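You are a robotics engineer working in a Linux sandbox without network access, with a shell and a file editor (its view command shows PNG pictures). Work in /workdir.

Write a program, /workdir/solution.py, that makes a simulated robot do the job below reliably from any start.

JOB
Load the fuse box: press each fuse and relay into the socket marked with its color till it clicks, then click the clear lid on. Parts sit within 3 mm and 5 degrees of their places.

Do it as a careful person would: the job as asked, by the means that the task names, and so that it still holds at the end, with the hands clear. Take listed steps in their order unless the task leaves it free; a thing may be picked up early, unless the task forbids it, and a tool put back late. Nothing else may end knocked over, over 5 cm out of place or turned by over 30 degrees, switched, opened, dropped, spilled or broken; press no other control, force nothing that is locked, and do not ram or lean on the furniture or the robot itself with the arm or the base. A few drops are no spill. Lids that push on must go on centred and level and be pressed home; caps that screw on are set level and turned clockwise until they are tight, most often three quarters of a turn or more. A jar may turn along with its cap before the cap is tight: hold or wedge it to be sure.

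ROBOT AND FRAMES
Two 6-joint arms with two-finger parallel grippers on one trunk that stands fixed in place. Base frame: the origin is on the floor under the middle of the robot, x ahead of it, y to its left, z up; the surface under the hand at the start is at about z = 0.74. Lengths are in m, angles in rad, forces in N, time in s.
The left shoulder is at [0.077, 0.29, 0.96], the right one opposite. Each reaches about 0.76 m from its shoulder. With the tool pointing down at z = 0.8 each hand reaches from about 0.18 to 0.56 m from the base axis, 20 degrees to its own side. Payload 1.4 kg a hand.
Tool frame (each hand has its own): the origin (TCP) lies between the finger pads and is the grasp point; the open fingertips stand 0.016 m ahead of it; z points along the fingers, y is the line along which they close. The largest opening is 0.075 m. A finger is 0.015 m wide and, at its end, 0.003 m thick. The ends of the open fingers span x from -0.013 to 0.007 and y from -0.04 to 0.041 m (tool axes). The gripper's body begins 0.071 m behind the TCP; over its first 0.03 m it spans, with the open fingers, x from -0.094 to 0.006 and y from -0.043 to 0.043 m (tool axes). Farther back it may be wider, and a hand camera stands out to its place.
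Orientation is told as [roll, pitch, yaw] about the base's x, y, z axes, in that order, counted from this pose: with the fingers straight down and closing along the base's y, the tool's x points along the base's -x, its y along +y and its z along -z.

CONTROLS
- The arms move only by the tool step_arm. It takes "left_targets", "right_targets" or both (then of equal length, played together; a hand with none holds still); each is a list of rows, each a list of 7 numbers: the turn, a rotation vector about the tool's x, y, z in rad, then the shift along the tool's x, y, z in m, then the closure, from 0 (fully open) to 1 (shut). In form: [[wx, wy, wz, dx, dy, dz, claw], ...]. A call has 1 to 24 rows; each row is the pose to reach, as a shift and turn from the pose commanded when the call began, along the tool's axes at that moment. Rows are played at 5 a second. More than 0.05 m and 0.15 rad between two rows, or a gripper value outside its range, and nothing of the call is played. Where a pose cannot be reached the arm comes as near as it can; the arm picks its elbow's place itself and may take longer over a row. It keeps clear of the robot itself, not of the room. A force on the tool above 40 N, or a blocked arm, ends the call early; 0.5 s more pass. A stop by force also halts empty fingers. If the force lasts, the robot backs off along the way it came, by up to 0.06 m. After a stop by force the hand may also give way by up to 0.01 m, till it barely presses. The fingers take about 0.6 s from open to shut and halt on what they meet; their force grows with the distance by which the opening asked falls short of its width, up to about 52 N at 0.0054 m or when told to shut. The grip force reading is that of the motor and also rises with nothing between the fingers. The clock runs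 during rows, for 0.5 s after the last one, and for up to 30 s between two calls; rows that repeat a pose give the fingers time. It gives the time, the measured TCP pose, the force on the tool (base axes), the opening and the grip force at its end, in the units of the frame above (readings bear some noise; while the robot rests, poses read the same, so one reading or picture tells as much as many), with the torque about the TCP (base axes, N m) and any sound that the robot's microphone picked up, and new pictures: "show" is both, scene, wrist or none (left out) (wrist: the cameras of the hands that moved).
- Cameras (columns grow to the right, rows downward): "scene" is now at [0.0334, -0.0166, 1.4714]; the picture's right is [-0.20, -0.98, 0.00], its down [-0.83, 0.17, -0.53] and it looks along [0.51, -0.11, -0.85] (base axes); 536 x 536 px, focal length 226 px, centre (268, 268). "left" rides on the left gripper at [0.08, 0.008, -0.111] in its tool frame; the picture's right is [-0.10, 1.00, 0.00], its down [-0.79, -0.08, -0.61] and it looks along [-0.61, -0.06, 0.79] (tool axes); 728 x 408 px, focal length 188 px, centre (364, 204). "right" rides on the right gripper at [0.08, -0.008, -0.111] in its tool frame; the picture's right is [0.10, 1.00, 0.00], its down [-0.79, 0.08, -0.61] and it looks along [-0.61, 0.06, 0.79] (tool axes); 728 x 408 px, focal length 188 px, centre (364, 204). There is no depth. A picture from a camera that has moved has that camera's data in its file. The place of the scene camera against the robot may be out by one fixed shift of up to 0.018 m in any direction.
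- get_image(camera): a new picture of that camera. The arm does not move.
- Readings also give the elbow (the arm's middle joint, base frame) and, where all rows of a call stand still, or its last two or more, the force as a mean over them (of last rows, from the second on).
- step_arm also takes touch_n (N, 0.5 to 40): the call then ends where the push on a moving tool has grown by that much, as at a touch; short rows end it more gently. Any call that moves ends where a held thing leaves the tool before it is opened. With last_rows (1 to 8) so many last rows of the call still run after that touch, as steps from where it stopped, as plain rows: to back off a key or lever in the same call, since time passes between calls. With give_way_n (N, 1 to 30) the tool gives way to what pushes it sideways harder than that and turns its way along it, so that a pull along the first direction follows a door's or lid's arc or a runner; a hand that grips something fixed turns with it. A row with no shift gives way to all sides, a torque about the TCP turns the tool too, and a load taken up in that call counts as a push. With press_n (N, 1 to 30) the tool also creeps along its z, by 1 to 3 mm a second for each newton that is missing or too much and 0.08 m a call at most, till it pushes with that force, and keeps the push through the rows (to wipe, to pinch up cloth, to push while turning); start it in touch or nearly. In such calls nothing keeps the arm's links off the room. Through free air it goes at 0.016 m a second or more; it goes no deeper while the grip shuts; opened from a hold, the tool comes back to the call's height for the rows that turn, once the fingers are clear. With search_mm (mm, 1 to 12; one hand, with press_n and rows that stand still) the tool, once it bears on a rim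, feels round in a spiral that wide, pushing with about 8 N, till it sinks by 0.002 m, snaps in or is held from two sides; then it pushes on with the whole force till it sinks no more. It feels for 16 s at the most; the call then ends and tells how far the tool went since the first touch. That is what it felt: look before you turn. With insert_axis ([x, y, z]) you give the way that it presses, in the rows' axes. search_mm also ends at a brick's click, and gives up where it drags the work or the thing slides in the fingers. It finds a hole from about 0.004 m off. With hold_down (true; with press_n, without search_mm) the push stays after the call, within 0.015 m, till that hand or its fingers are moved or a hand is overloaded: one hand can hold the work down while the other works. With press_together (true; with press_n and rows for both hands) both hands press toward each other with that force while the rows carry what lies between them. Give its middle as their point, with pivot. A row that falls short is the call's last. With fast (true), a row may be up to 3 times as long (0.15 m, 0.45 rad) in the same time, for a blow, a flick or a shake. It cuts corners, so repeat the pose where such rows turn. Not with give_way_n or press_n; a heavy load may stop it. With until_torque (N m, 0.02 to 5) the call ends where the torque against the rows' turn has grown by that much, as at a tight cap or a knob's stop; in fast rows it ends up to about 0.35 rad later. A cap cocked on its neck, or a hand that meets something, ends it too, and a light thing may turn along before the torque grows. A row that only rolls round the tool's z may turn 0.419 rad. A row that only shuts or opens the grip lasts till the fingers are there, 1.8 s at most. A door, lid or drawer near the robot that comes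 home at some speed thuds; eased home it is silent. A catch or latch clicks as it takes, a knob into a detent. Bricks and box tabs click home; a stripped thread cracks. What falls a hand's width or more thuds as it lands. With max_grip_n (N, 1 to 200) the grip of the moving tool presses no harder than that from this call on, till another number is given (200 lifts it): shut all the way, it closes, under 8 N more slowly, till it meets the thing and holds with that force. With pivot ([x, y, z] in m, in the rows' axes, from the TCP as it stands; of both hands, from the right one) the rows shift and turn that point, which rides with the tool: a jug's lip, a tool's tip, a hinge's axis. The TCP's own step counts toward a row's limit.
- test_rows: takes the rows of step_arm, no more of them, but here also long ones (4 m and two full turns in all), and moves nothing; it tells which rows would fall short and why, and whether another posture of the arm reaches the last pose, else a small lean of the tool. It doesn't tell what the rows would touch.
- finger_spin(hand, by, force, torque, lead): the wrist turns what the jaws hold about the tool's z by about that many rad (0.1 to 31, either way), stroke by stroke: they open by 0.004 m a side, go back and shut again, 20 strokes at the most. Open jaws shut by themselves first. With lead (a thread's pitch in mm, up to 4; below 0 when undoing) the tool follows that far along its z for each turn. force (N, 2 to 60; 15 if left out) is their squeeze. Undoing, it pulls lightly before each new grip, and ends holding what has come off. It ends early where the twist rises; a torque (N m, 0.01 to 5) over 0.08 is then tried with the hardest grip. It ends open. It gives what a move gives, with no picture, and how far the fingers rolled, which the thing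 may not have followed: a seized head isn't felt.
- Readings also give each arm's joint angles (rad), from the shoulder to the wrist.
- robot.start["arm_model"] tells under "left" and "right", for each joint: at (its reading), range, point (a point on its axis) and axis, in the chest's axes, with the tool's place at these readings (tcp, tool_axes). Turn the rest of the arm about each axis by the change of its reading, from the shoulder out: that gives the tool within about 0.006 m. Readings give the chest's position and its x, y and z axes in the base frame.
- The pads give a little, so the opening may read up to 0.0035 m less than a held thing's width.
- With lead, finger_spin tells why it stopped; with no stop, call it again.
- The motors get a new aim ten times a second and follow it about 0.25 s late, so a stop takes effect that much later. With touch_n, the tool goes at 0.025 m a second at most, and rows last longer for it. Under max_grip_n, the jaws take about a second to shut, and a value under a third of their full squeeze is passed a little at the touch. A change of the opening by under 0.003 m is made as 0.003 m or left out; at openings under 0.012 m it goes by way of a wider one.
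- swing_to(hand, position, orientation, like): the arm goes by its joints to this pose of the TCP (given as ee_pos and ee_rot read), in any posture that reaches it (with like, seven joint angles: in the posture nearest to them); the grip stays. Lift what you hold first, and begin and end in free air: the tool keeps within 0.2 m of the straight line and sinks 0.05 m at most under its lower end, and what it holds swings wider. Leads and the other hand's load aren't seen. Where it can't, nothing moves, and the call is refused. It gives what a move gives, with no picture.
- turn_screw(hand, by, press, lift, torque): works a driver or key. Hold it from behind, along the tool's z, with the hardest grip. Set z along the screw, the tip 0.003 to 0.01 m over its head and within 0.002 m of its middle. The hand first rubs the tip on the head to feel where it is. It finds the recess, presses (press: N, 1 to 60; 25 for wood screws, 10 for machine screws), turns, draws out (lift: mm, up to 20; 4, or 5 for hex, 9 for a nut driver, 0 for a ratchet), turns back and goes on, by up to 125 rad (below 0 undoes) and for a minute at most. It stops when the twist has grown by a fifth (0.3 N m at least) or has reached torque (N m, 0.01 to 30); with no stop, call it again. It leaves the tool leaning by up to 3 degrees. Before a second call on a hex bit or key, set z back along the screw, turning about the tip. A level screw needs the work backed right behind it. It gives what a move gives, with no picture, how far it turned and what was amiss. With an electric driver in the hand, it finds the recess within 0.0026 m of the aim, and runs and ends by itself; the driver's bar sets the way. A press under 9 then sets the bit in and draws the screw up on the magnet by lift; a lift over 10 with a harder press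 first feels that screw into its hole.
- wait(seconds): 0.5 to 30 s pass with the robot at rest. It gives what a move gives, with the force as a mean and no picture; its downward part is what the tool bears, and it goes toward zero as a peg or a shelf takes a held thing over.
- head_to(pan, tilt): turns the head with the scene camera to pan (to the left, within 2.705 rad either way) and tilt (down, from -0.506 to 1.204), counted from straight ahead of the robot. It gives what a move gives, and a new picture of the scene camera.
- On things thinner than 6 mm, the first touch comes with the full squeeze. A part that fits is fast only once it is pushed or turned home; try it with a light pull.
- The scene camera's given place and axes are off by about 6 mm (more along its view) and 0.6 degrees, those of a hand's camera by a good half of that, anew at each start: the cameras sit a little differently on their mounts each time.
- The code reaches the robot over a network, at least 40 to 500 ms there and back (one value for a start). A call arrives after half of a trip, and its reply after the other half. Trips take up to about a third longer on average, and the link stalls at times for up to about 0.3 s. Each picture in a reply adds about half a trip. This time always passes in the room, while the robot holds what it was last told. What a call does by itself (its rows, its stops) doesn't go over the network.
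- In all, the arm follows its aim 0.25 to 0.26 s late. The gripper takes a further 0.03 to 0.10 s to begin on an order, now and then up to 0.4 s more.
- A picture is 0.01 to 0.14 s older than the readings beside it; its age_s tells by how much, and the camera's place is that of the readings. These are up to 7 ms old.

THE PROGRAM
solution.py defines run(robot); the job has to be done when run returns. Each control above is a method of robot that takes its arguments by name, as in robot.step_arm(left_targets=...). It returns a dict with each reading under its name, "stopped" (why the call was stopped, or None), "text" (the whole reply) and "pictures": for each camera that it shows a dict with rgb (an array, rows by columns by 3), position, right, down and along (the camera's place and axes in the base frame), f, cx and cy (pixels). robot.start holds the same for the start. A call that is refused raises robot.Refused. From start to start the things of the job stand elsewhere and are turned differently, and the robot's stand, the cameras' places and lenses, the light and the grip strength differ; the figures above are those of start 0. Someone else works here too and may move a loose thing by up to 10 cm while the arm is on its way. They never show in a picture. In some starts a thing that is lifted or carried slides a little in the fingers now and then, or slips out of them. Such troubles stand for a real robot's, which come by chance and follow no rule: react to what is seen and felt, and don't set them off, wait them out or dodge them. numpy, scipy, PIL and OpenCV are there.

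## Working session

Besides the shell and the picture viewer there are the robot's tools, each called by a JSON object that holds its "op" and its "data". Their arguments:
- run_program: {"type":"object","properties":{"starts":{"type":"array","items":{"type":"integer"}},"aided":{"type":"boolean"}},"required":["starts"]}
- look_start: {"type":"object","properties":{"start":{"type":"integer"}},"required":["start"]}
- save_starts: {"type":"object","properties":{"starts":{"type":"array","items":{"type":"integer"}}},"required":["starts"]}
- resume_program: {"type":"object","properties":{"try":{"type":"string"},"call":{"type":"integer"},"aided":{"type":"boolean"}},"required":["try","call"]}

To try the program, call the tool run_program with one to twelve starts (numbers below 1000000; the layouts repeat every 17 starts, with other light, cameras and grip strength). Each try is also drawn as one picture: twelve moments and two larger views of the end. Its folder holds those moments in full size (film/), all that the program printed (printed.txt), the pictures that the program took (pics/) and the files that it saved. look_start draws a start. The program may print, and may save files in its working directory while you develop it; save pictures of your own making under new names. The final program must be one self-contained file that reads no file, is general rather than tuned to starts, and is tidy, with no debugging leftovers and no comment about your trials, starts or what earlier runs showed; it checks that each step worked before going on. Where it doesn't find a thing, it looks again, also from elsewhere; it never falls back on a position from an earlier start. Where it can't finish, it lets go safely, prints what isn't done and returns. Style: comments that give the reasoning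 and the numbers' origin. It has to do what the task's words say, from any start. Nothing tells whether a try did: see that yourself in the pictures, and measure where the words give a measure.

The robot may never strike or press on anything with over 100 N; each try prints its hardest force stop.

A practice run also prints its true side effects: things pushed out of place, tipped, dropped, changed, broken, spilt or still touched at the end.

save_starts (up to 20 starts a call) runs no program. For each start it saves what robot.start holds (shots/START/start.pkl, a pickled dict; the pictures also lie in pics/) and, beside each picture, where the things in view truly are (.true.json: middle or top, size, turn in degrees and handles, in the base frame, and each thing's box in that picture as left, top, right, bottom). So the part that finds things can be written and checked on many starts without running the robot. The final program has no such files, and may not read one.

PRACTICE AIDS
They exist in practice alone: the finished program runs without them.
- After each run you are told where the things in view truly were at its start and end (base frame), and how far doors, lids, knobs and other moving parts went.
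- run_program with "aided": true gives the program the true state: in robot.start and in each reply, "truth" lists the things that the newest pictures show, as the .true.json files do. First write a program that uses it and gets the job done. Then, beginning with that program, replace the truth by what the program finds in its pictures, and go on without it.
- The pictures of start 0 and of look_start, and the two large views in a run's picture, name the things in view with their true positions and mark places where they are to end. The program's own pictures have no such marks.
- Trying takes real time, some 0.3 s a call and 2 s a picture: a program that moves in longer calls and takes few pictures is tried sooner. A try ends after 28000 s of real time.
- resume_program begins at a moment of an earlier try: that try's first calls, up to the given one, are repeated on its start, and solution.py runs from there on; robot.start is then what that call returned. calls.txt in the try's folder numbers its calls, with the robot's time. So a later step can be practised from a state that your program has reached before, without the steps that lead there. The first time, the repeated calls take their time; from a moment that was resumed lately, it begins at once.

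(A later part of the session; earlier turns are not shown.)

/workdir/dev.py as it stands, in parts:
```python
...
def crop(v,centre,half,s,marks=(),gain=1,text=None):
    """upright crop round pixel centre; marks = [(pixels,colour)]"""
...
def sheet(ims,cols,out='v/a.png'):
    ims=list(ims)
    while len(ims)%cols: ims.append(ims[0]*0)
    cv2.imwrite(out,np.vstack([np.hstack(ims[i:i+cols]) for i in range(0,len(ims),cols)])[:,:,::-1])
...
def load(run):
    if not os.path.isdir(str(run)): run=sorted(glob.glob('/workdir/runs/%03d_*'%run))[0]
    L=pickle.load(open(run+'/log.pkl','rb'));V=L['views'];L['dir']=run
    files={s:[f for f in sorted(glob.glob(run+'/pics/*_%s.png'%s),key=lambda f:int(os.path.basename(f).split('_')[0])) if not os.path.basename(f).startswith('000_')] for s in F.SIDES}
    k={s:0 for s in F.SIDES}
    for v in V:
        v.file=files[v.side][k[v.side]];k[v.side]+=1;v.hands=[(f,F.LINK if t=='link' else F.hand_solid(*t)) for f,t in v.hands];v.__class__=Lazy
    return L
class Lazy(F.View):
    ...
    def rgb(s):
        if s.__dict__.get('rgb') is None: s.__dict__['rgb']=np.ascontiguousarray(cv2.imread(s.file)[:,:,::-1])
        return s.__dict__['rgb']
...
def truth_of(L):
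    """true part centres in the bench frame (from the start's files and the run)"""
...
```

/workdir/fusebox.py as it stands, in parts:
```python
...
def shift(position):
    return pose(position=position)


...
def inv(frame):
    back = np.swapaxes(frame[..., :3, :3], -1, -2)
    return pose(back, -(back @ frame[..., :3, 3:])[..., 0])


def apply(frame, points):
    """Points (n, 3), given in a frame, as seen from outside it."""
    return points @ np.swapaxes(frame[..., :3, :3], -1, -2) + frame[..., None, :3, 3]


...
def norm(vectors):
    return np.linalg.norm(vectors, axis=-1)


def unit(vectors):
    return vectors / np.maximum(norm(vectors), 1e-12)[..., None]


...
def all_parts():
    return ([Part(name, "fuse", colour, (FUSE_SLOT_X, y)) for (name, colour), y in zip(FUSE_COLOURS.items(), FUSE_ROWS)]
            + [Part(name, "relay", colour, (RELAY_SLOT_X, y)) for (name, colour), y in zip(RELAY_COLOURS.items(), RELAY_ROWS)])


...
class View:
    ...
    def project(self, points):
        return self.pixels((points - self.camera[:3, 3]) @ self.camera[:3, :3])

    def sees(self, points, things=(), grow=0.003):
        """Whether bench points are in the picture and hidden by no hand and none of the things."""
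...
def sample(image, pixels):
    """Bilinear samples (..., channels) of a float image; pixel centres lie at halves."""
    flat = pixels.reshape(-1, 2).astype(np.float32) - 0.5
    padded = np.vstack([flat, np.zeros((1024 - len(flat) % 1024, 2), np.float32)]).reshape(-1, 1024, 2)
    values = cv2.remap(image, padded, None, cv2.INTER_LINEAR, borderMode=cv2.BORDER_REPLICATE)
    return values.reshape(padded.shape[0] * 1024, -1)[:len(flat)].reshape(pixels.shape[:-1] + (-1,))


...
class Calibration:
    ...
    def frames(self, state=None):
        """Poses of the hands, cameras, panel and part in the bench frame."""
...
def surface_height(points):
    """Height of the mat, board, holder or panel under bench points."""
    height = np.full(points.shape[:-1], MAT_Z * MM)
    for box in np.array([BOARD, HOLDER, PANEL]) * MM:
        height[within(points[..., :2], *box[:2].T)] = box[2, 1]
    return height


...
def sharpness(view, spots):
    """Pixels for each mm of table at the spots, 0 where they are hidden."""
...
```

{"op": "run_program", "data": {"starts": [1,3,6,7,8,9,10,11,12,13,14,15], "aided": true}}

```text
start 1: the program ran to its end; ended at 85 s after 40 calls; force stops 0; side effects: none; picture: runs/015_start1/film.png
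truly, at the start (base frame, m): yellow maxi fuse middle [0.515, 0.045, 0.774], turned -90.0 degrees; green maxi fuse middle [0.387, -0.205, 0.752], turned 179.0 degrees; orange maxi fuse middle [0.515, -0.029, 0.774], turned -90.0 degrees; red maxi fuse middle [0.381, -0.087, 0.751], turned 150.0 degrees; blue maxi fuse middle [0.382, -0.143, 0.752], turned 180.0 degrees; brown maxi fuse middle [0.515, 0.008, 0.774], turned -90.0 degrees; white maxi fuse middle [0.366, -0.032, 0.744], turned -168.0 degrees; purple maxi fuse middle [0.673, 0.152, 0.744], turned 96.0 degrees; horn relay middle [0.669, 0.04, 0.769], turned 129.0 degrees; fan relay middle [0.627, -0.122, 0.769], turned 121.0 degrees; pump relay middle [0.515, 0.161, 0.754], turned 50.0 degrees; fuse box lid middle [0.581, -0.548, 0.786], turned 117.0 degrees; black fuse panel middle [0.505, -0.23, 0.775], turned -90.0 degrees; fuse box parts board middle [0.545, -0.23, 0.754], turned -90.0 degrees; mailer leaflet middle [0.617, 0.66, 0.913], turned -90.0 degrees
truly, at the end (base frame, m): yellow maxi fuse middle [0.515, 0.045, 0.774], turned -90.0 degrees; green maxi fuse middle [0.387, -0.205, 0.752], turned 179.0 degrees; orange maxi fuse middle [0.515, -0.029, 0.774], turned -90.0 degrees; red maxi fuse middle [0.381, -0.087, 0.751], turned 150.0 degrees; blue maxi fuse middle [0.382, -0.143, 0.752], turned 180.0 degrees; brown maxi fuse middle [0.515, 0.008, 0.774], turned -90.0 degrees; white maxi fuse middle [0.366, -0.032, 0.744], turned -168.0 degrees; purple maxi fuse middle [0.673, 0.152, 0.744], turned 96.0 degrees; horn relay middle [0.669, 0.04, 0.769], turned 129.0 degrees; fan relay middle [0.627, -0.122, 0.769], turned 121.0 degrees; pump relay middle [0.515, 0.161, 0.754], turned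 50.0 degrees; fuse box lid middle [0.581, -0.548, 0.786], turned 117.0 degrees; black fuse panel middle [0.505, -0.23, 0.775], turned -90.0 degrees; fuse box parts board middle [0.545, -0.23, 0.754], turned -90.0 degrees
t 85.0 cpu 5.8063424349999995 16 16

start 3: the program ran to its end; ended at 91 s after 41 calls; force stops 0; side effects: none; picture: runs/015_start3/film.png
truly, at the start (base frame, m): yellow maxi fuse middle [0.558, 0.23, 0.744], turned 72.0 degrees; green maxi fuse middle [0.365, -0.044, 0.744], turned 22.0 degrees; orange maxi fuse middle [0.622, -0.088, 0.759], turned -136.0 degrees; red maxi fuse middle [0.365, 0.061, 0.744], turned 65.0 degrees; blue maxi fuse middle [0.407, -0.097, 0.759], turned -173.0 degrees; brown maxi fuse middle [0.515, 0.108, 0.774], turned -90.0 degrees; white maxi fuse middle [0.376, 0.127, 0.744], turned 31.0 degrees; purple maxi fuse middle [0.515, 0.182, 0.774], turned -90.0 degrees; horn relay middle [0.597, 0.126, 0.776], turned -90.0 degrees; fan relay middle [0.659, 0.034, 0.769], turned 94.0 degrees; pump relay middle [0.653, 0.192, 0.769], turned 93.0 degrees; fuse box lid middle [0.502, -0.439, 0.786], turned -26.0 degrees; black fuse panel middle [0.505, -0.13, 0.775], turned -90.0 degrees; fuse box parts board middle [0.545, -0.13, 0.754], turned -90.0 degrees
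truly, at the end (base frame, m): yellow maxi fuse middle [0.558, 0.23, 0.744], turned 72.0 degrees; green maxi fuse middle [0.365, -0.044, 0.744], turned 22.0 degrees; orange maxi fuse middle [0.622, -0.088, 0.759], turned -136.0 degrees; red maxi fuse middle [0.365, 0.061, 0.744], turned 65.0 degrees; blue maxi fuse middle [0.407, -0.097, 0.759], turned -173.0 degrees; brown maxi fuse middle [0.515, 0.108, 0.774], turned -90.0 degrees; white maxi fuse middle [0.376, 0.127, 0.744], turned 31.0 degrees; purple maxi fuse middle [0.515, 0.182, 0.774], turned -90.0 degrees; horn relay middle [0.597, 0.126, 0.776], turned -90.0 degrees; fan relay middle [0.659, 0.034, 0.769], turned 94.0 degrees; pump relay middle [0.653, 0.192, 0.769], turned 93.0 degrees; fuse box lid middle [0.502, -0.439, 0.786], turned -26.0 degrees; black fuse panel middle [0.505, -0.13, 0.775], turned -90.0 degrees; fuse box parts board middle [0.545, -0.13, 0.754], turned -90.0 degrees
t 90.8 cpu 6.5417436129999995 16 16

start 6: the program ran to its end; ended at 113 s after 48 calls; force stops 0; side effects: none; picture: runs/015_start6/film.png
truly, at the start (base frame, m): yellow maxi fuse middle [0.515, 0.095, 0.774], turned -90.0 degrees; green maxi fuse middle [0.375, -0.035, 0.744], turned 93.0 degrees; orange maxi fuse middle [0.655, -0.223, 0.759], turned 40.0 degrees; red maxi fuse middle [0.478, 0.189, 0.744], turned 126.0 degrees; blue maxi fuse middle [0.378, -0.005, 0.745], turned 104.0 degrees; brown maxi fuse middle [0.651, 0.181, 0.744], turned 67.0 degrees; white maxi fuse middle [0.366, -0.147, 0.744], turned -9.0 degrees; purple maxi fuse middle [0.529, 0.179, 0.744], turned -31.0 degrees; horn relay middle [0.617, 0.218, 0.754], turned 75.0 degrees; fan relay middle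 [0.621, -0.144, 0.769], turned 179.0 degrees; pump relay middle [0.656, 0.094, 0.769], turned -149.0 degrees; fuse box lid middle [0.53, -0.5, 0.786], turned 158.0 degrees; black fuse panel middle [0.505, -0.18, 0.775], turned -90.0 degrees; fuse box parts board middle [0.545, -0.18, 0.754], turned -90.0 degrees
truly, at the end (base frame, m): yellow maxi fuse middle [0.515, 0.095, 0.774], turned -90.0 degrees; green maxi fuse middle [0.375, -0.035, 0.744], turned 93.0 degrees; orange maxi fuse middle [0.655, -0.223, 0.759], turned 40.0 degrees; red maxi fuse middle [0.478, 0.189, 0.744], turned 126.0 degrees; blue maxi fuse middle [0.378, -0.005, 0.745], turned 104.0 degrees; brown maxi fuse middle [0.651, 0.181, 0.744], turned 67.0 degrees; white maxi fuse middle [0.366, -0.147, 0.744], turned -9.0 degrees; purple maxi fuse middle [0.529, 0.179, 0.744], turned -31.0 degrees; horn relay middle [0.617, 0.218, 0.754], turned 75.0 degrees; fan relay middle [0.621, -0.144, 0.769], turned 179.0 degrees; pump relay middle [0.656, 0.094, 0.769], turned -149.0 degrees; fuse box lid middle [0.53, -0.5, 0.786], turned 158.0 degrees; black fuse panel middle [0.505, -0.18, 0.775], turned -90.0 degrees; fuse box parts board middle [0.545, -0.18, 0.754], turned -90.0 degrees
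t 113.4 cpu 7.5178954110000005 18 18

start 7: the program ran to its end; ended at 107 s after 44 calls; force stops 0; side effects: none; picture: runs/015_start7/film.png
truly, at the start (base frame, m): yellow maxi fuse middle [0.515, 0.095, 0.774], turned -90.0 degrees; green maxi fuse middle [0.398, -0.091, 0.759], turned -169.0 degrees; orange maxi fuse middle [0.622, -0.118, 0.759], turned 7.0 degrees; red maxi fuse middle [0.374, -0.06, 0.744], turned 93.0 degrees; blue maxi fuse middle [0.363, -0.026, 0.744], turned -166.0 degrees; brown maxi fuse middle [0.515, 0.058, 0.774], turned -90.0 degrees; white maxi fuse middle [0.372, 0.057, 0.744], turned 121.0 degrees; purple maxi fuse middle [0.608, 0.18, 0.744], turned 134.0 degrees; horn relay middle [0.677, 0.138, 0.769], turned -86.0 degrees; fan relay middle [0.649, -0.237, 0.769], turned -135.0 degrees; pump relay middle [0.663, 0.073, 0.769], turned 153.0 degrees; fuse box lid middle [0.542, -0.507, 0.786], turned -95.0 degrees; black fuse panel middle [0.505, -0.18, 0.775], turned -90.0 degrees; fuse box parts board middle [0.545, -0.18, 0.754], turned -90.0 degrees; mailer leaflet middle [0.617, 0.71, 0.913], turned -90.0 degrees
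truly, at the end (base frame, m): yellow maxi fuse middle [0.515, 0.095, 0.774], turned -90.0 degrees; green maxi fuse middle [0.398, -0.091, 0.759], turned -169.0 degrees; orange maxi fuse middle [0.622, -0.118, 0.759], turned 7.0 degrees; red maxi fuse middle [0.374, -0.06, 0.744], turned 93.0 degrees; blue maxi fuse middle [0.363, -0.026, 0.744], turned -166.0 degrees; brown maxi fuse middle [0.515, 0.058, 0.774], turned -90.0 degrees; white maxi fuse middle [0.372, 0.057, 0.744], turned 121.0 degrees; purple maxi fuse middle [0.608, 0.18, 0.744], turned 134.0 degrees; horn relay middle [0.677, 0.138, 0.769], turned -86.0 degrees; fan relay middle [0.649, -0.237, 0.769], turned -135.0 degrees; pump relay middle [0.663, 0.073, 0.769], turned 153.0 degrees; fuse box lid middle [0.542, -0.507, 0.786], turned -95.0 degrees; black fuse panel middle [0.505, -0.18, 0.775], turned -90.0 degrees; fuse box parts board middle [0.545, -0.18, 0.754], turned -90.0 degrees
t 107.2 cpu 7.214332586 17 17

start 8: the program crashed; ended at 73 s after 28 calls; force stops 0; side effects: none; picture: runs/015_start8/film.png
truly, at the start (base frame, m): yellow maxi fuse middle [0.662, 0.109, 0.759], turned 104.0 degrees; green maxi fuse middle [0.368, -0.04, 0.744], turned 119.0 degrees; orange maxi fuse middle [0.65, -0.094, 0.759], turned -98.0 degrees; red maxi fuse middle [0.445, 0.132, 0.774], turned -90.0 degrees; blue maxi fuse middle [0.404, -0.04, 0.759], turned -163.0 degrees; brown maxi fuse middle [0.674, 0.069, 0.759], turned -116.0 degrees; white maxi fuse middle [0.417, 0.177, 0.744], turned -15.0 degrees; purple maxi fuse middle [0.488, 0.184, 0.744], turned 59.0 degrees; horn relay middle [0.545, 0.203, 0.754], turned 104.0 degrees; fan relay middle [0.655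, -0.283, 0.769], turned 119.0 degrees; pump relay middle [0.58, 0.207, 0.758], turned -163.0 degrees; fuse box lid middle [0.485, -0.51, 0.78], turned 155.0 degrees; black fuse panel middle [0.505, -0.18, 0.775], turned -90.0 degrees; fuse box parts board middle [0.545, -0.18, 0.754], turned -90.0 degrees
truly, at the end (base frame, m): yellow maxi fuse middle [0.662, 0.109, 0.759], turned 104.0 degrees; green maxi fuse middle [0.368, -0.04, 0.744], turned 119.0 degrees; orange maxi fuse middle [0.65, -0.094, 0.759], turned -98.0 degrees; red maxi fuse middle [0.445, 0.132, 0.774], turned -90.0 degrees; blue maxi fuse middle [0.404, -0.04, 0.759], turned -163.0 degrees; brown maxi fuse middle [0.674, 0.069, 0.759], turned -116.0 degrees; white maxi fuse middle [0.417, 0.177, 0.744], turned -15.0 degrees; purple maxi fuse middle [0.488, 0.184, 0.744], turned 59.0 degrees; horn relay middle [0.545, 0.203, 0.754], turned 104.0 degrees; fan relay middle [0.655, -0.283, 0.769], turned 119.0 degrees; pump relay middle [0.58, 0.207, 0.758], turned -163.0 degrees; fuse box lid middle [0.485, -0.51, 0.78], turned 155.0 degrees; black fuse panel middle [0.505, -0.18, 0.775], turned -90.0 degrees; fuse box parts board middle [0.545, -0.18, 0.754], turned -90.0 degrees; fuse box leaflet middle [0.81, -0.18, 0.873], turned -90.0 degrees
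   new keys {'left hand out of reach, approached as far as the arm can': 'row 8 (row 8: the arm would meet the other arm; short by 0.004 m and 0.035 rad)'}
   [28 t=73] ['left hand out of reach, approached as far as the arm can: row 8 (row 8: the arm would meet the other arm; short by 0.004 m and 0.035 rad)']
Traceback (most recent call last):
  File "solution.py", line 5, in run
    try: main(robot)
         ~~~~^^^^^^^
  File "solution.py", line 10, in main
    views=F.survey(rig)
  File "/workdir/fusebox.py", line 1041, in survey
    views += calibrate(rig, side)
             ~~~~~~~~~^^^^^^^^^^^
  File "/workdir/fusebox.py", line 987, in calibrate
    rig.travel(side, postures[-1])
    ~~~~~~~~~~^^^^^^^^^^^^^^^^^^^^
  File "/workdir/fusebox.py", line 906, in travel
    raise Setback(f"the {side} arm was stopped on its way")
fusebox.Setback: the left arm was stopped on its way

start 9: the program ran to its end; ended at 100 s after 44 calls; force stops 0; side effects: none; picture: runs/015_start9/film.png
truly, at the start (base frame, m): yellow maxi fuse middle [0.515, 0.195, 0.774], turned -90.0 degrees; green maxi fuse middle [0.369, -0.026, 0.744], turned -110.0 degrees; orange maxi fuse middle [0.627, 0.045, 0.759], turned -49.0 degrees; red maxi fuse middle [0.359, 0.113, 0.744], turned -7.0 degrees; blue maxi fuse middle [0.376, 0.171, 0.744], turned -58.0 degrees; brown maxi fuse middle [0.651, 0.207, 0.759], turned 9.0 degrees; white maxi fuse middle [0.397, 0.064, 0.759], turned -165.0 degrees; horn relay middle [0.647, 0.151, 0.769], turned -100.0 degrees; fan relay middle [0.597, 0.12, 0.776], turned -90.0 degrees; pump relay middle [0.523, 0.31, 0.754], turned 82.0 degrees; fuse box lid middle [0.497, -0.365, 0.786], turned 79.0 degrees; black fuse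 panel middle [0.505, -0.08, 0.775], turned -90.0 degrees; fuse box parts board middle [0.545, -0.08, 0.754], turned -90.0 degrees
truly, at the end (base frame, m): yellow maxi fuse middle [0.515, 0.195, 0.774], turned -90.0 degrees; green maxi fuse middle [0.369, -0.026, 0.744], turned -110.0 degrees; orange maxi fuse middle [0.627, 0.045, 0.759], turned -49.0 degrees; red maxi fuse middle [0.359, 0.113, 0.744], turned -7.0 degrees; blue maxi fuse middle [0.376, 0.171, 0.744], turned -58.0 degrees; brown maxi fuse middle [0.651, 0.207, 0.759], turned 9.0 degrees; white maxi fuse middle [0.397, 0.064, 0.759], turned -165.0 degrees; purple maxi fuse middle [0.612, 0.278, 0.744], turned 8.0 degrees; horn relay middle [0.647, 0.151, 0.769], turned -100.0 degrees; fan relay middle [0.597, 0.12, 0.776], turned -90.0 degrees; pump relay middle [0.523, 0.31, 0.754], turned 82.0 degrees; fuse box lid middle [0.497, -0.365, 0.786], turned 79.0 degrees; black fuse panel middle [0.505, -0.08, 0.775], turned -90.0 degrees
t 99.4 cpu 7.420081247 18 18

start 10: the program ran to its end; ended at 98 s after 42 calls; force stops 0; side effects: none; picture: runs/015_start10/film.png
truly, at the start (base frame, m): yellow maxi fuse middle [0.545, 0.23, 0.744], turned -55.0 degrees; green maxi fuse middle [0.378, -0.008, 0.744], turned 81.0 degrees; orange maxi fuse middle [0.671, 0.053, 0.759], turned -178.0 degrees; red maxi fuse middle [0.366, 0.026, 0.744], turned 178.0 degrees; blue maxi fuse middle [0.367, 0.122, 0.744], turned -102.0 degrees; brown maxi fuse middle [0.648, 0.155, 0.759], turned -176.0 degrees; white maxi fuse middle [0.403, -0.048, 0.759], turned -168.0 degrees; purple maxi fuse middle [0.515, 0.182, 0.774], turned -90.0 degrees; horn relay middle [0.685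, 0.158, 0.769], turned -14.0 degrees; fan relay middle [0.617, -0.062, 0.769], turned 70.0 degrees; pump relay middle [0.633, 0.249, 0.754], turned 86.0 degrees; fuse box lid middle [0.509, -0.439, 0.786], turned -90.0 degrees; black fuse panel middle [0.505, -0.13, 0.775], turned -90.0 degrees; fuse box parts board middle [0.545, -0.13, 0.754], turned -90.0 degrees
truly, at the end (base frame, m): yellow maxi fuse middle [0.545, 0.23, 0.744], turned -55.0 degrees; green maxi fuse middle [0.378, -0.008, 0.744], turned 81.0 degrees; orange maxi fuse middle [0.671, 0.053, 0.759], turned -178.0 degrees; red maxi fuse middle [0.366, 0.026, 0.744], turned 178.0 degrees; blue maxi fuse middle [0.367, 0.122, 0.744], turned -102.0 degrees; brown maxi fuse middle [0.648, 0.155, 0.759], turned -176.0 degrees; white maxi fuse middle [0.403, -0.048, 0.759], turned -168.0 degrees; purple maxi fuse middle [0.515, 0.182, 0.774], turned -90.0 degrees; horn relay middle [0.685, 0.158, 0.769], turned -14.0 degrees; fan relay middle [0.617, -0.062, 0.769], turned 70.0 degrees; pump relay middle [0.633, 0.249, 0.754], turned 86.0 degrees; fuse box lid middle [0.509, -0.439, 0.786], turned -90.0 degrees; black fuse panel middle [0.505, -0.13, 0.775], turned -90.0 degrees; fuse box parts board middle [0.545, -0.13, 0.754], turned -90.0 degrees
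t 97.7 cpu 6.932301586 16 16

start 11: the program ran to its end; ended at 90 s after 42 calls; force stops 0; side effects: none; picture: runs/015_start11/film.png
truly, at the start (base frame, m): yellow maxi fuse middle [0.515, 0.145, 0.774], turned -90.0 degrees; green maxi fuse middle [0.346, 0.077, 0.744], turned 101.0 degrees; orange maxi fuse middle [0.597, -0.084, 0.761], turned 14.0 degrees; red maxi fuse middle [0.401, -0.084, 0.759], turned -157.0 degrees; blue maxi fuse middle [0.395, 0.083, 0.759], turned 170.0 degrees; brown maxi fuse middle [0.663, 0.125, 0.759], turned -91.0 degrees; white maxi fuse middle [0.379, 0.02, 0.744], turned -64.0 degrees; purple maxi fuse middle [0.533, 0.226, 0.744], turned -110.0 degrees; horn relay middle [0.597, 0.126, 0.776], turned -90.0 degrees; fan relay middle [0.649, -0.043, 0.769], turned -124.0 degrees; pump relay middle [0.667, 0.191, 0.769], turned -40.0 degrees; fuse box lid middle [0.522, -0.447, 0.786], turned -125.0 degrees; black fuse panel middle [0.505, -0.13, 0.775], turned -90.0 degrees; fuse box parts board middle [0.545, -0.13, 0.754], turned -90.0 degrees
truly, at the end (base frame, m): yellow maxi fuse middle [0.515, 0.145, 0.774], turned -90.0 degrees; green maxi fuse middle [0.346, 0.077, 0.744], turned 101.0 degrees; orange maxi fuse middle [0.597, -0.084, 0.761], turned 14.0 degrees; red maxi fuse middle [0.401, -0.084, 0.759], turned -157.0 degrees; blue maxi fuse middle [0.395, 0.083, 0.759], turned 170.0 degrees; brown maxi fuse middle [0.663, 0.125, 0.759], turned -91.0 degrees; white maxi fuse middle [0.379, 0.02, 0.744], turned -64.0 degrees; purple maxi fuse middle [0.533, 0.226, 0.744], turned -110.0 degrees; horn relay middle [0.597, 0.126, 0.776], turned -90.0 degrees; fan relay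 middle [0.649, -0.043, 0.769], turned -124.0 degrees; pump relay middle [0.667, 0.191, 0.769], turned -40.0 degrees; fuse box lid middle [0.522, -0.447, 0.786], turned -125.0 degrees; black fuse panel middle [0.505, -0.13, 0.775], turned -90.0 degrees; fuse box parts board middle [0.545, -0.13, 0.754], turned -90.0 degrees
t 89.7 cpu 6.861479753999999 17 17

start 12: the program ran to its end; ended at 104 s after 44 calls; force stops 0; side effects: none; picture: runs/015_start12/film.png
truly, at the start (base frame, m): yellow maxi fuse middle [0.515, 0.095, 0.774], turned -90.0 degrees; green maxi fuse middle [0.367, 0.049, 0.744], turned -38.0 degrees; orange maxi fuse middle [0.602, -0.199, 0.759], turned 86.0 degrees; red maxi fuse middle [0.369, -0.054, 0.744], turned 104.0 degrees; blue maxi fuse middle [0.375, -0.107, 0.744], turned -96.0 degrees; brown maxi fuse middle [0.526, 0.188, 0.744], turned 151.0 degrees; white maxi fuse middle [0.448, 0.178, 0.744], turned -85.0 degrees; purple maxi fuse middle [0.515, 0.132, 0.774], turned -90.0 degrees; horn relay middle [0.729, 0.136, 0.754], turned 26.0 degrees; fan relay middle [0.64, -0.226, 0.769], turned 169.0 degrees; pump relay middle [0.597, 0.132, 0.776], turned -90.0 degrees; fuse box lid middle [0.515, -0.526, 0.784], turned -19.0 degrees; black fuse panel middle [0.505, -0.18, 0.775], turned -90.0 degrees; fuse box parts board middle [0.545, -0.18, 0.754], turned -90.0 degrees; mailer leaflet middle [0.617, 0.71, 0.913], turned -90.0 degrees
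truly, at the end (base frame, m): yellow maxi fuse middle [0.515, 0.095, 0.774], turned -90.0 degrees; green maxi fuse middle [0.367, 0.049, 0.744], turned -38.0 degrees; orange maxi fuse middle [0.602, -0.199, 0.759], turned 86.0 degrees; red maxi fuse middle [0.369, -0.054, 0.744], turned 104.0 degrees; blue maxi fuse middle [0.375, -0.107, 0.744], turned -96.0 degrees; brown maxi fuse middle [0.526, 0.188, 0.744], turned 151.0 degrees; white maxi fuse middle [0.448, 0.178, 0.744], turned -85.0 degrees; purple maxi fuse middle [0.515, 0.132, 0.774], turned -90.0 degrees; horn relay middle [0.729, 0.136, 0.754], turned 26.0 degrees; fan relay middle [0.64, -0.226, 0.769], turned 169.0 degrees; pump relay middle [0.597, 0.132, 0.776], turned -90.0 degrees; fuse box lid middle [0.515, -0.526, 0.784], turned -19.0 degrees; black fuse panel middle [0.505, -0.18, 0.775], turned -90.0 degrees; fuse box parts board middle [0.545, -0.18, 0.754], turned -90.0 degrees
t 103.5 cpu 7.6033775949999995 16 16

start 13: the program ran to its end; ended at 118 s after 48 calls; force stops 0; side effects: none; picture: runs/015_start13/film.png
truly, at the start (base frame, m): yellow maxi fuse middle [0.515, 0.095, 0.774], turned -90.0 degrees; green maxi fuse middle [0.383, 0.095, 0.751], turned 171.0 degrees; orange maxi fuse middle [0.564, -0.019, 0.759], turned 6.0 degrees; red maxi fuse middle [0.444, 0.178, 0.744], turned -53.0 degrees; blue maxi fuse middle [0.376, -0.101, 0.744], turned 15.0 degrees; brown maxi fuse middle [0.538, 0.175, 0.744], turned 99.0 degrees; white maxi fuse middle [0.385, -0.058, 0.751], turned -178.0 degrees; purple maxi fuse middle [0.515, 0.132, 0.774], turned -90.0 degrees; horn relay middle [0.655, 0.094, 0.769], turned 168.0 degrees; fan relay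 middle [0.65, -0.04, 0.769], turned 177.0 degrees; pump relay middle [0.618, 0.186, 0.754], turned -176.0 degrees; fuse box lid middle [0.523, -0.492, 0.786], turned -2.0 degrees; black fuse panel middle [0.505, -0.18, 0.775], turned -90.0 degrees; fuse box parts board middle [0.545, -0.18, 0.754], turned -90.0 degrees
truly, at the end (base frame, m): yellow maxi fuse middle [0.515, 0.095, 0.774], turned -90.0 degrees; green maxi fuse middle [0.383, 0.095, 0.751], turned 171.0 degrees; orange maxi fuse middle [0.564, -0.019, 0.759], turned 6.0 degrees; red maxi fuse middle [0.444, 0.178, 0.744], turned -53.0 degrees; blue maxi fuse middle [0.376, -0.101, 0.744], turned 15.0 degrees; brown maxi fuse middle [0.538, 0.175, 0.744], turned 99.0 degrees; white maxi fuse middle [0.385, -0.058, 0.751], turned -178.0 degrees; purple maxi fuse middle [0.515, 0.132, 0.774], turned -90.0 degrees; horn relay middle [0.655, 0.094, 0.769], turned 168.0 degrees; fan relay middle [0.65, -0.04, 0.769], turned 177.0 degrees; pump relay middle [0.618, 0.186, 0.754], turned -176.0 degrees; fuse box lid middle [0.523, -0.492, 0.786], turned -2.0 degrees; black fuse panel middle [0.505, -0.18, 0.775], turned -90.0 degrees; fuse box parts board middle [0.545, -0.18, 0.754], turned -90.0 degrees
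t 118.2 cpu 6.7148883790000005 18 18

start 14: the program ran to its end; ended at 106 s after 45 calls; force stops 0; side effects: none; picture: runs/015_start14/film.png
truly, at the start (base frame, m): yellow maxi fuse middle [0.554, 0.276, 0.751], turned 117.0 degrees; green maxi fuse middle [0.397, 0.172, 0.759], turned 176.0 degrees; orange maxi fuse middle [0.673, -0.077, 0.759], turned 114.0 degrees; red maxi fuse middle [0.403, 0.259, 0.759], turned 124.0 degrees; blue maxi fuse middle [0.469, 0.269, 0.752], turned 87.0 degrees; brown maxi fuse middle [0.649, 0.272, 0.752], turned 68.0 degrees; white maxi fuse middle [0.379, -0.012, 0.744], turned -154.0 degrees; purple maxi fuse middle [0.515, 0.232, 0.774], turned -90.0 degrees; horn relay middle [0.597, 0.176, 0.776], turned -90.0 degrees; fan relay middle [0.613, 0.073, 0.769], turned 147.0 degrees; pump relay middle [0.67, 0.199, 0.769], turned -114.0 degrees; fuse box lid middle [0.512, -0.368, 0.786], turned 84.0 degrees; black fuse panel middle [0.505, -0.08, 0.775], turned -90.0 degrees; fuse box parts board middle [0.545, -0.08, 0.754], turned -90.0 degrees
truly, at the end (base frame, m): yellow maxi fuse middle [0.554, 0.276, 0.751], turned 117.0 degrees; green maxi fuse middle [0.397, 0.172, 0.759], turned 176.0 degrees; orange maxi fuse middle [0.673, -0.077, 0.759], turned 114.0 degrees; red maxi fuse middle [0.403, 0.259, 0.759], turned 124.0 degrees; blue maxi fuse middle [0.469, 0.269, 0.752], turned 87.0 degrees; brown maxi fuse middle [0.649, 0.272, 0.752], turned 68.0 degrees; white maxi fuse middle [0.379, -0.012, 0.744], turned -154.0 degrees; purple maxi fuse middle [0.515, 0.232, 0.774], turned -90.0 degrees; horn relay middle [0.597, 0.176, 0.776], turned -90.0 degrees; fan relay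 middle [0.613, 0.073, 0.769], turned 147.0 degrees; pump relay middle [0.67, 0.199, 0.769], turned -114.0 degrees; fuse box lid middle [0.512, -0.368, 0.786], turned 84.0 degrees; black fuse panel middle [0.505, -0.08, 0.775], turned -90.0 degrees
t 106.3 cpu 7.387610926999999 18 18

start 15: the program ran to its end; ended at 107 s after 48 calls; force stops 0; side effects: none; picture: runs/015_start15/film.png
truly, at the start (base frame, m): yellow maxi fuse middle [0.515, 0.095, 0.774], turned -90.0 degrees; green maxi fuse middle [0.403, -0.069, 0.759], turned -166.0 degrees; orange maxi fuse middle [0.61, -0.042, 0.759], turned 118.0 degrees; red maxi fuse middle [0.371, 0.056, 0.744], turned 174.0 degrees; blue maxi fuse middle [0.38, -0.117, 0.751], turned 157.0 degrees; brown maxi fuse middle [0.663, 0.103, 0.759], turned 12.0 degrees; white maxi fuse middle [0.42, 0.174, 0.752], turned 104.0 degrees; purple maxi fuse middle [0.515, 0.132, 0.774], turned -90.0 degrees; horn relay middle [0.511, 0.197, 0.754], turned 107.0 degrees; fan relay middle [0.668, -0.03, 0.769], turned 178.0 degrees; pump relay middle [0.662, 0.154, 0.769], turned 111.0 degrees; fuse box lid middle [0.571, -0.518, 0.786], turned -77.0 degrees; black fuse panel middle [0.505, -0.18, 0.775], turned -90.0 degrees; fuse box parts board middle [0.545, -0.18, 0.754], turned -90.0 degrees; mailer leaflet middle [0.617, 0.71, 0.913], turned -90.0 degrees
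truly, at the end (base frame, m): yellow maxi fuse middle [0.515, 0.095, 0.774], turned -90.0 degrees; green maxi fuse middle [0.403, -0.069, 0.759], turned -166.0 degrees; orange maxi fuse middle [0.61, -0.042, 0.759], turned 118.0 degrees; red maxi fuse middle [0.371, 0.056, 0.744], turned 174.0 degrees; blue maxi fuse middle [0.38, -0.117, 0.751], turned 157.0 degrees; brown maxi fuse middle [0.663, 0.103, 0.759], turned 12.0 degrees; white maxi fuse middle [0.42, 0.174, 0.752], turned 104.0 degrees; purple maxi fuse middle [0.515, 0.132, 0.774], turned -90.0 degrees; horn relay middle [0.511, 0.197, 0.754], turned 107.0 degrees; fan relay middle [0.668, -0.03, 0.769], turned 178.0 degrees; pump relay middle [0.662, 0.154, 0.769], turned 111.0 degrees; fuse box lid middle [0.571, -0.518, 0.786], turned -77.0 degrees; black fuse panel middle [0.505, -0.18, 0.775], turned -90.0 degrees; fuse box parts board middle [0.545, -0.18, 0.754], turned -90.0 degrees
t 107.1 cpu 6.796052561 19 19
```

```bash
cd /workdir
cat >> dev.py <<'E'
SURVEYS=sorted(glob.glob('/workdir/runs/01[45]_start*'),key=lambda d:int(d.split('start')[-1]))
E
cat > t/s2.py <<'E'
from dev import *
rows=[];sock=[]
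for d in SURVEYS:
    L=load(d);T=truth_of(L)
    for p in F.all_parts()[8:]:
        if str(p) not in T: continue
        c=T[str(p)]['c'][None]
        for i,v in enumerate(L['views']):
            s=F.sharpness(v,c)[0];u=v.project(c)[0]
            if s>0 and (u>25).all() and (u<v.size-25).all():
                dist=F.norm(v.camera[:3,3]-c[0]);depth=F.apply(F.inv(v.camera),c)[0,2]
                if T[str(p)]['tilt']>150: rows.append((dist,v,u,depth))
        c=p.socket[None,:3,3]*[1,1,0]
        for i,v in enumerate(L['views']):
            s=F.sharpness(v,c+[0,0,.002])[0];u=v.project(c)[0]
            if s>0 and (u>25).all() and (u<v.size-25).all(): sock.append((-s,v,c))
rows.sort(key=lambda r:r[0]);sock.sort(key=lambda r:r[0])
ims=[crop(v,u,200/2/(200*dep/188/.06),200*dep/188/.06,gain=1.4) for d,v,u,dep in rows[:6]]
ims=[cv2.resize(i,(200,200)) for i in ims]
for s,v,c in sock[:12]:
    x,y=np.meshgrid(np.linspace(.03,-.03,200),np.linspace(.03,-.03,200),indexing='ij')
    P=F.apply(v.frames['panel'],c+np.c_[x.ravel(),y.ravel(),0*x.ravel()]);im=F.sample(v.rgb.astype(np.float32),v.project(P)).reshape(200,200,3)
    ims.append(np.clip(im/np.median(im)*90,0,255).astype(np.uint8))
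sheet(ims,6)
E
./py t/s2.py
```

```text
(no output)
```

View /workdir/v/a.png

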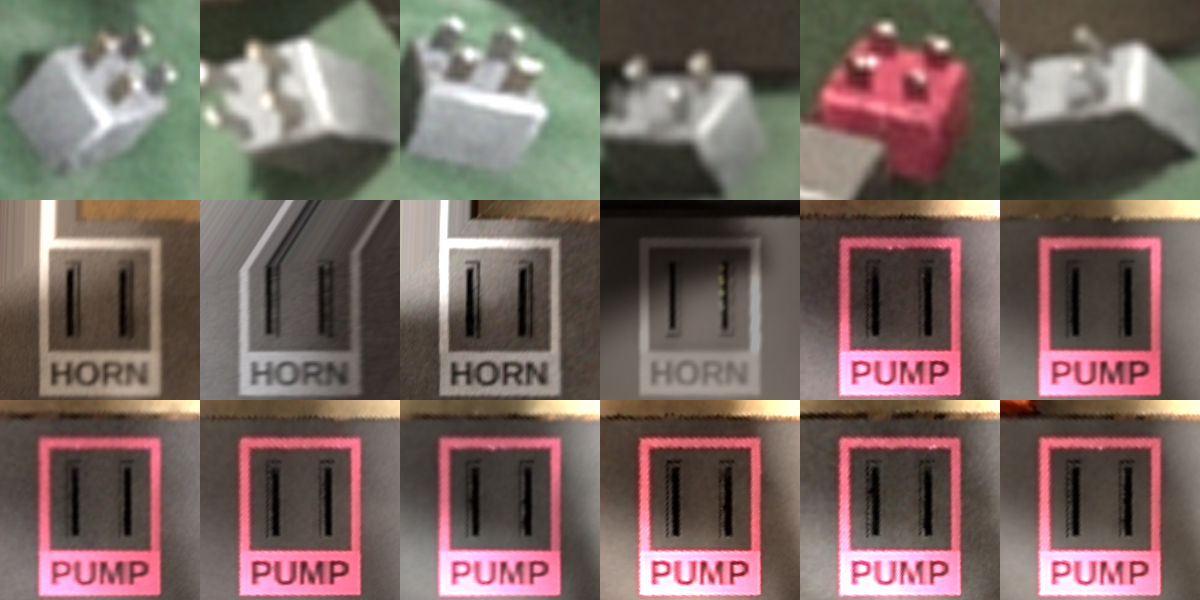

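```bash
cd /workdir; cat > t/s3.py <<'E'
from dev import *
ims=[]
def rect(v,P,o,a,b,h=.022,n=132):
    x,y=np.meshgrid(np.linspace(-h,h,n),np.linspace(h,-h,n))
    Q=F.apply(P,o+x.reshape(-1,1)*a+y.reshape(-1,1)*b);im=F.sample(v.rgb.astype(np.float32),v.project(Q)).reshape(n,n,3)
    return np.clip(im/np.percentile(im,95)*230,0,255).astype(np.uint8)
heads={};faces={};E=np.eye(3)
for d in SURVEYS:
    L=load(d);T=truth_of(L)
    for p in F.all_parts():
        t=T.get(str(p))
        if not t or t['tilt']!=0: continue
        P=F.shift([*t['c'][:2],-.026+p.half[2]])
        for v in L['views']:
            for store,n,a,b in((heads,E[2],-E[1],E[0]),(faces,E[1],-E[0],E[2]),(faces,-E[1],E[0],E[2])):
                o=n*p.half;c=F.apply(P,o[None]);s=F.unit(v.camera[:3,3]-c[0])@n;u=v.project(c)[0]
                if s>.4 and v.sees(c)[0] and (u>25).all() and (u<v.size-25).all(): store.setdefault(str(p),[]).append((-s/F.norm(v.camera[:3,3]-c[0])/F.apply(F.inv(v.camera),c)[0,2],v,P,o,a,b))
for store in heads,faces:
    for k,l in store.items():
        l.sort(key=lambda r:r[0]);ims+=[rect(*r[1:]) for r in l[:2]]
sheet(ims,10)
E
./py t/s3.py
```

```text
(no output)
```

View /workdir/v/a.png

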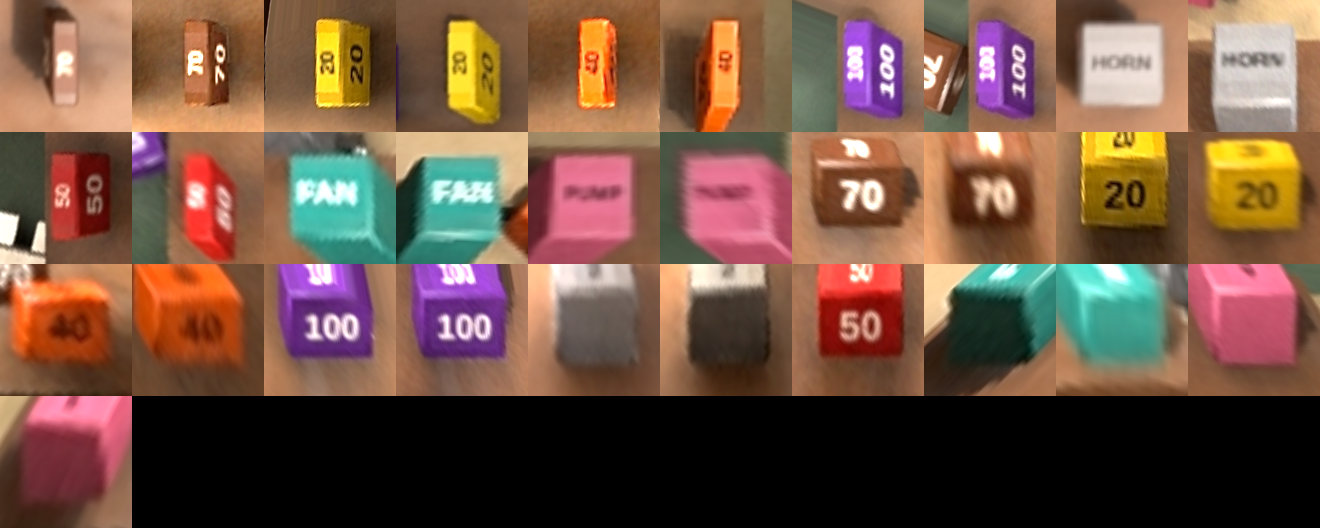

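```bash
cd /workdir; cat > t/col.py <<'E'
from dev import *
rng=np.random.default_rng(0);S={}
for d in SURVEYS:
    L=load(d);T=truth_of(L);run=int(d.split('start')[-1])
    cs=np.array([t['c'] for k,t in T.items() if k.endswith(('fuse','relay'))]);lid=T['fuse box lid']['c']
    for i,v in enumerate(L['views']):
        im=cv2.GaussianBlur(v.rgb.astype(np.float32),(0,0),.7)
        def add(k,P,things=[(np.eye(4),F.FIXTURES),(np.eye(4),F.LEAFLET)]):
            P=P[v.sees(P,things,.008)&(F.unit(v.camera[:3,3]-P)[:,2]>.45)]
            if len(P): S.setdefault(k,[]).append((run,v.side,i,F.sample(im,v.project(P))))
        for p in F.all_parts():
            t=T.get(str(p))
            if t and F.sharpness(v,t['c'][None])[0]>.5:
                P=t['c']+rng.normal(size=(60,3))*[.005,.005,.001]+[0,0,.004];u=v.project(P);P=P[((u>3)&(u<v.size-3)).all(1)];add(p.name,P)
        P=np.c_[rng.uniform(-.2,.2,600),rng.uniform(-.4,.45,600),np.zeros(600)];h=F.surface_height(P);P[:,2]=h
        ok=(F.norm(P[:,None,:2]-cs[:,:2]).min(1)>.04)&(F.norm(P[:,:2]-lid[:2])>.15)
        for dx in((.012,0,0),(-.012,0,0),(0,.012,0),(0,-.012,0)): ok&=F.surface_height(P+dx)==h
        near=(abs(P[:,0])<.11)&(abs(P[:,1])<.17)
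        for k,z in(('mat',-55),('board',-40),('holder',-26)): add(k,P[ok&~near&(abs(h-z*1e-3)<1e-4)])
        if v.found.get('panel',0)>.5:
            add('Lwhite',F.apply(v.frames['panel'],np.array([(-43.7+a,-67.5+b,0) for a in(-6,0,6) for b in(-9.5,9.5)])*1e-3))
            add('panel',F.apply(v.frames['panel'],np.array([(x,y,0) for x in(15,30,45) for y in(-35,35,-102,102)])*1e-3))
        v.__dict__['rgb']=None
pickle.dump(S,open('t/col.pkl','wb'))
E
./py t/col.py; cat > t/col2.py <<'E'
from dev import *
S=pickle.load(open('t/col.pkl','rb'))
def chroma(c):
    l=np.log(c+12);return np.stack([l[...,0]-l[...,1],l[...,2]-(l[...,0]+l[...,1])/2],-1)
ims=[]
for norm_ in 0,1:
    im=np.zeros((700,700,3),np.uint8)+30
    ref={}
    for run,side,i,c in S['mat']: ref.setdefault((run,side),[]).append(c)
    ref={k:np.median(chroma(np.vstack(c)),0) for k,c in ref.items()};m=np.mean(list(ref.values()),0)
    if not norm_: print(np.array(list(ref.values())).T*100)
    for k,l in S.items():
        pts=[]
        for run,side,i,c in l:
            if len(c)<5: continue
            x=np.median(chroma(c),0)-(ref.get((run,side),m)-m)*norm_;pts.append(np.r_[x,np.log(np.median(c.max(1)))])
        pts=np.array(pts);col={'mat':(0,90,0),'board':(150,150,90),'holder':(0,200,255),'Lwhite':(255,180,180),'panel':(0,0,0)}.get(k) or {**F.FUSE_COLOURS,**F.RELAY_COLOURS}[k]
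        for x in pts: cv2.circle(im,(int(300+x[0]*200),int(330-x[1]*200)),1,col,-1)
        if norm_: print(k,np.median(pts,0)*100,(np.percentile(pts,84,axis=0)-np.percentile(pts,16,axis=0))*50)
    ims.append(im)
sheet(ims,2)
E
./py t/col2.py
```

```text
[[ -8.1 -12.9 -12.8 -15.5 -15.1 -13.5  -8.8  -5.1  -9.6 -13.7 -15.6 -10.9 -10.5  -5.5 -12.5  -9.7  -9.9 -11.  -10.3  -7.3  -8.3  -7.6 -11.  -11.9 -11.4 -10.1 -12.7 -11.1  -9.2  -8.5 -12.4 -10.7]
 [-15.3 -11.2 -12.1 -12.6  -6.4  -7.4 -16.8 -19.3  -9.7  -9.2  -7.5 -13.8 -14.  -21.2  -7.5 -14.7 -12.1 -15.2 -12.9 -14.9 -13.9 -18.   -9.4  -9.5 -11.3 -14.2 -10.  -14.6 -13.7 -16.7 -11.2 -12.4]]
brown [ 32.2 -37.5 453.7] [ 7.2  9.2 31.9]
horn [  3.   -2.8 482.7] [ 1.6  2.1 26.2]
mat [-10.8 -12.7 458.8] [ 1.2  1.4 29.5]
board [ 13.5 -33.  538.2] [ 2.3  2.8 13.9]
holder [ 31.3 -44.2 484.7] [ 1.8  4.  18.5]
Lwhite [  4.4  -5.7 543.9] [ 5.3  8.1 25.4]
panel [  6.8  -8.4 446.2] [ 2.   2.6 44.8]
fan [-79.2  31.3 508.7] [22.7 11.  22.8]
blue [-17.1  50.5 514.9] [12.7 20.1 36.1]
red [ 67.2 -43.9 520.1] [25.5 13.  22.4]
white [  3.   -6.2 538.8] [ 4.9  7.8 19.8]
green [-44.6 -22.8 497.5] [18.7  4.7 33.7]
yellow [  22.4 -144.3  511.9] [ 4.7 22.7 32.7]
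purple [ 40.8  31.6 485.9] [11.1 12.6 22.7]
pump [ 65.4 -10.9 539.7] [ 7.6  3.  16.3]
orange [ 57.6 -91.  539.8] [20.8 29.6 24.3]
```

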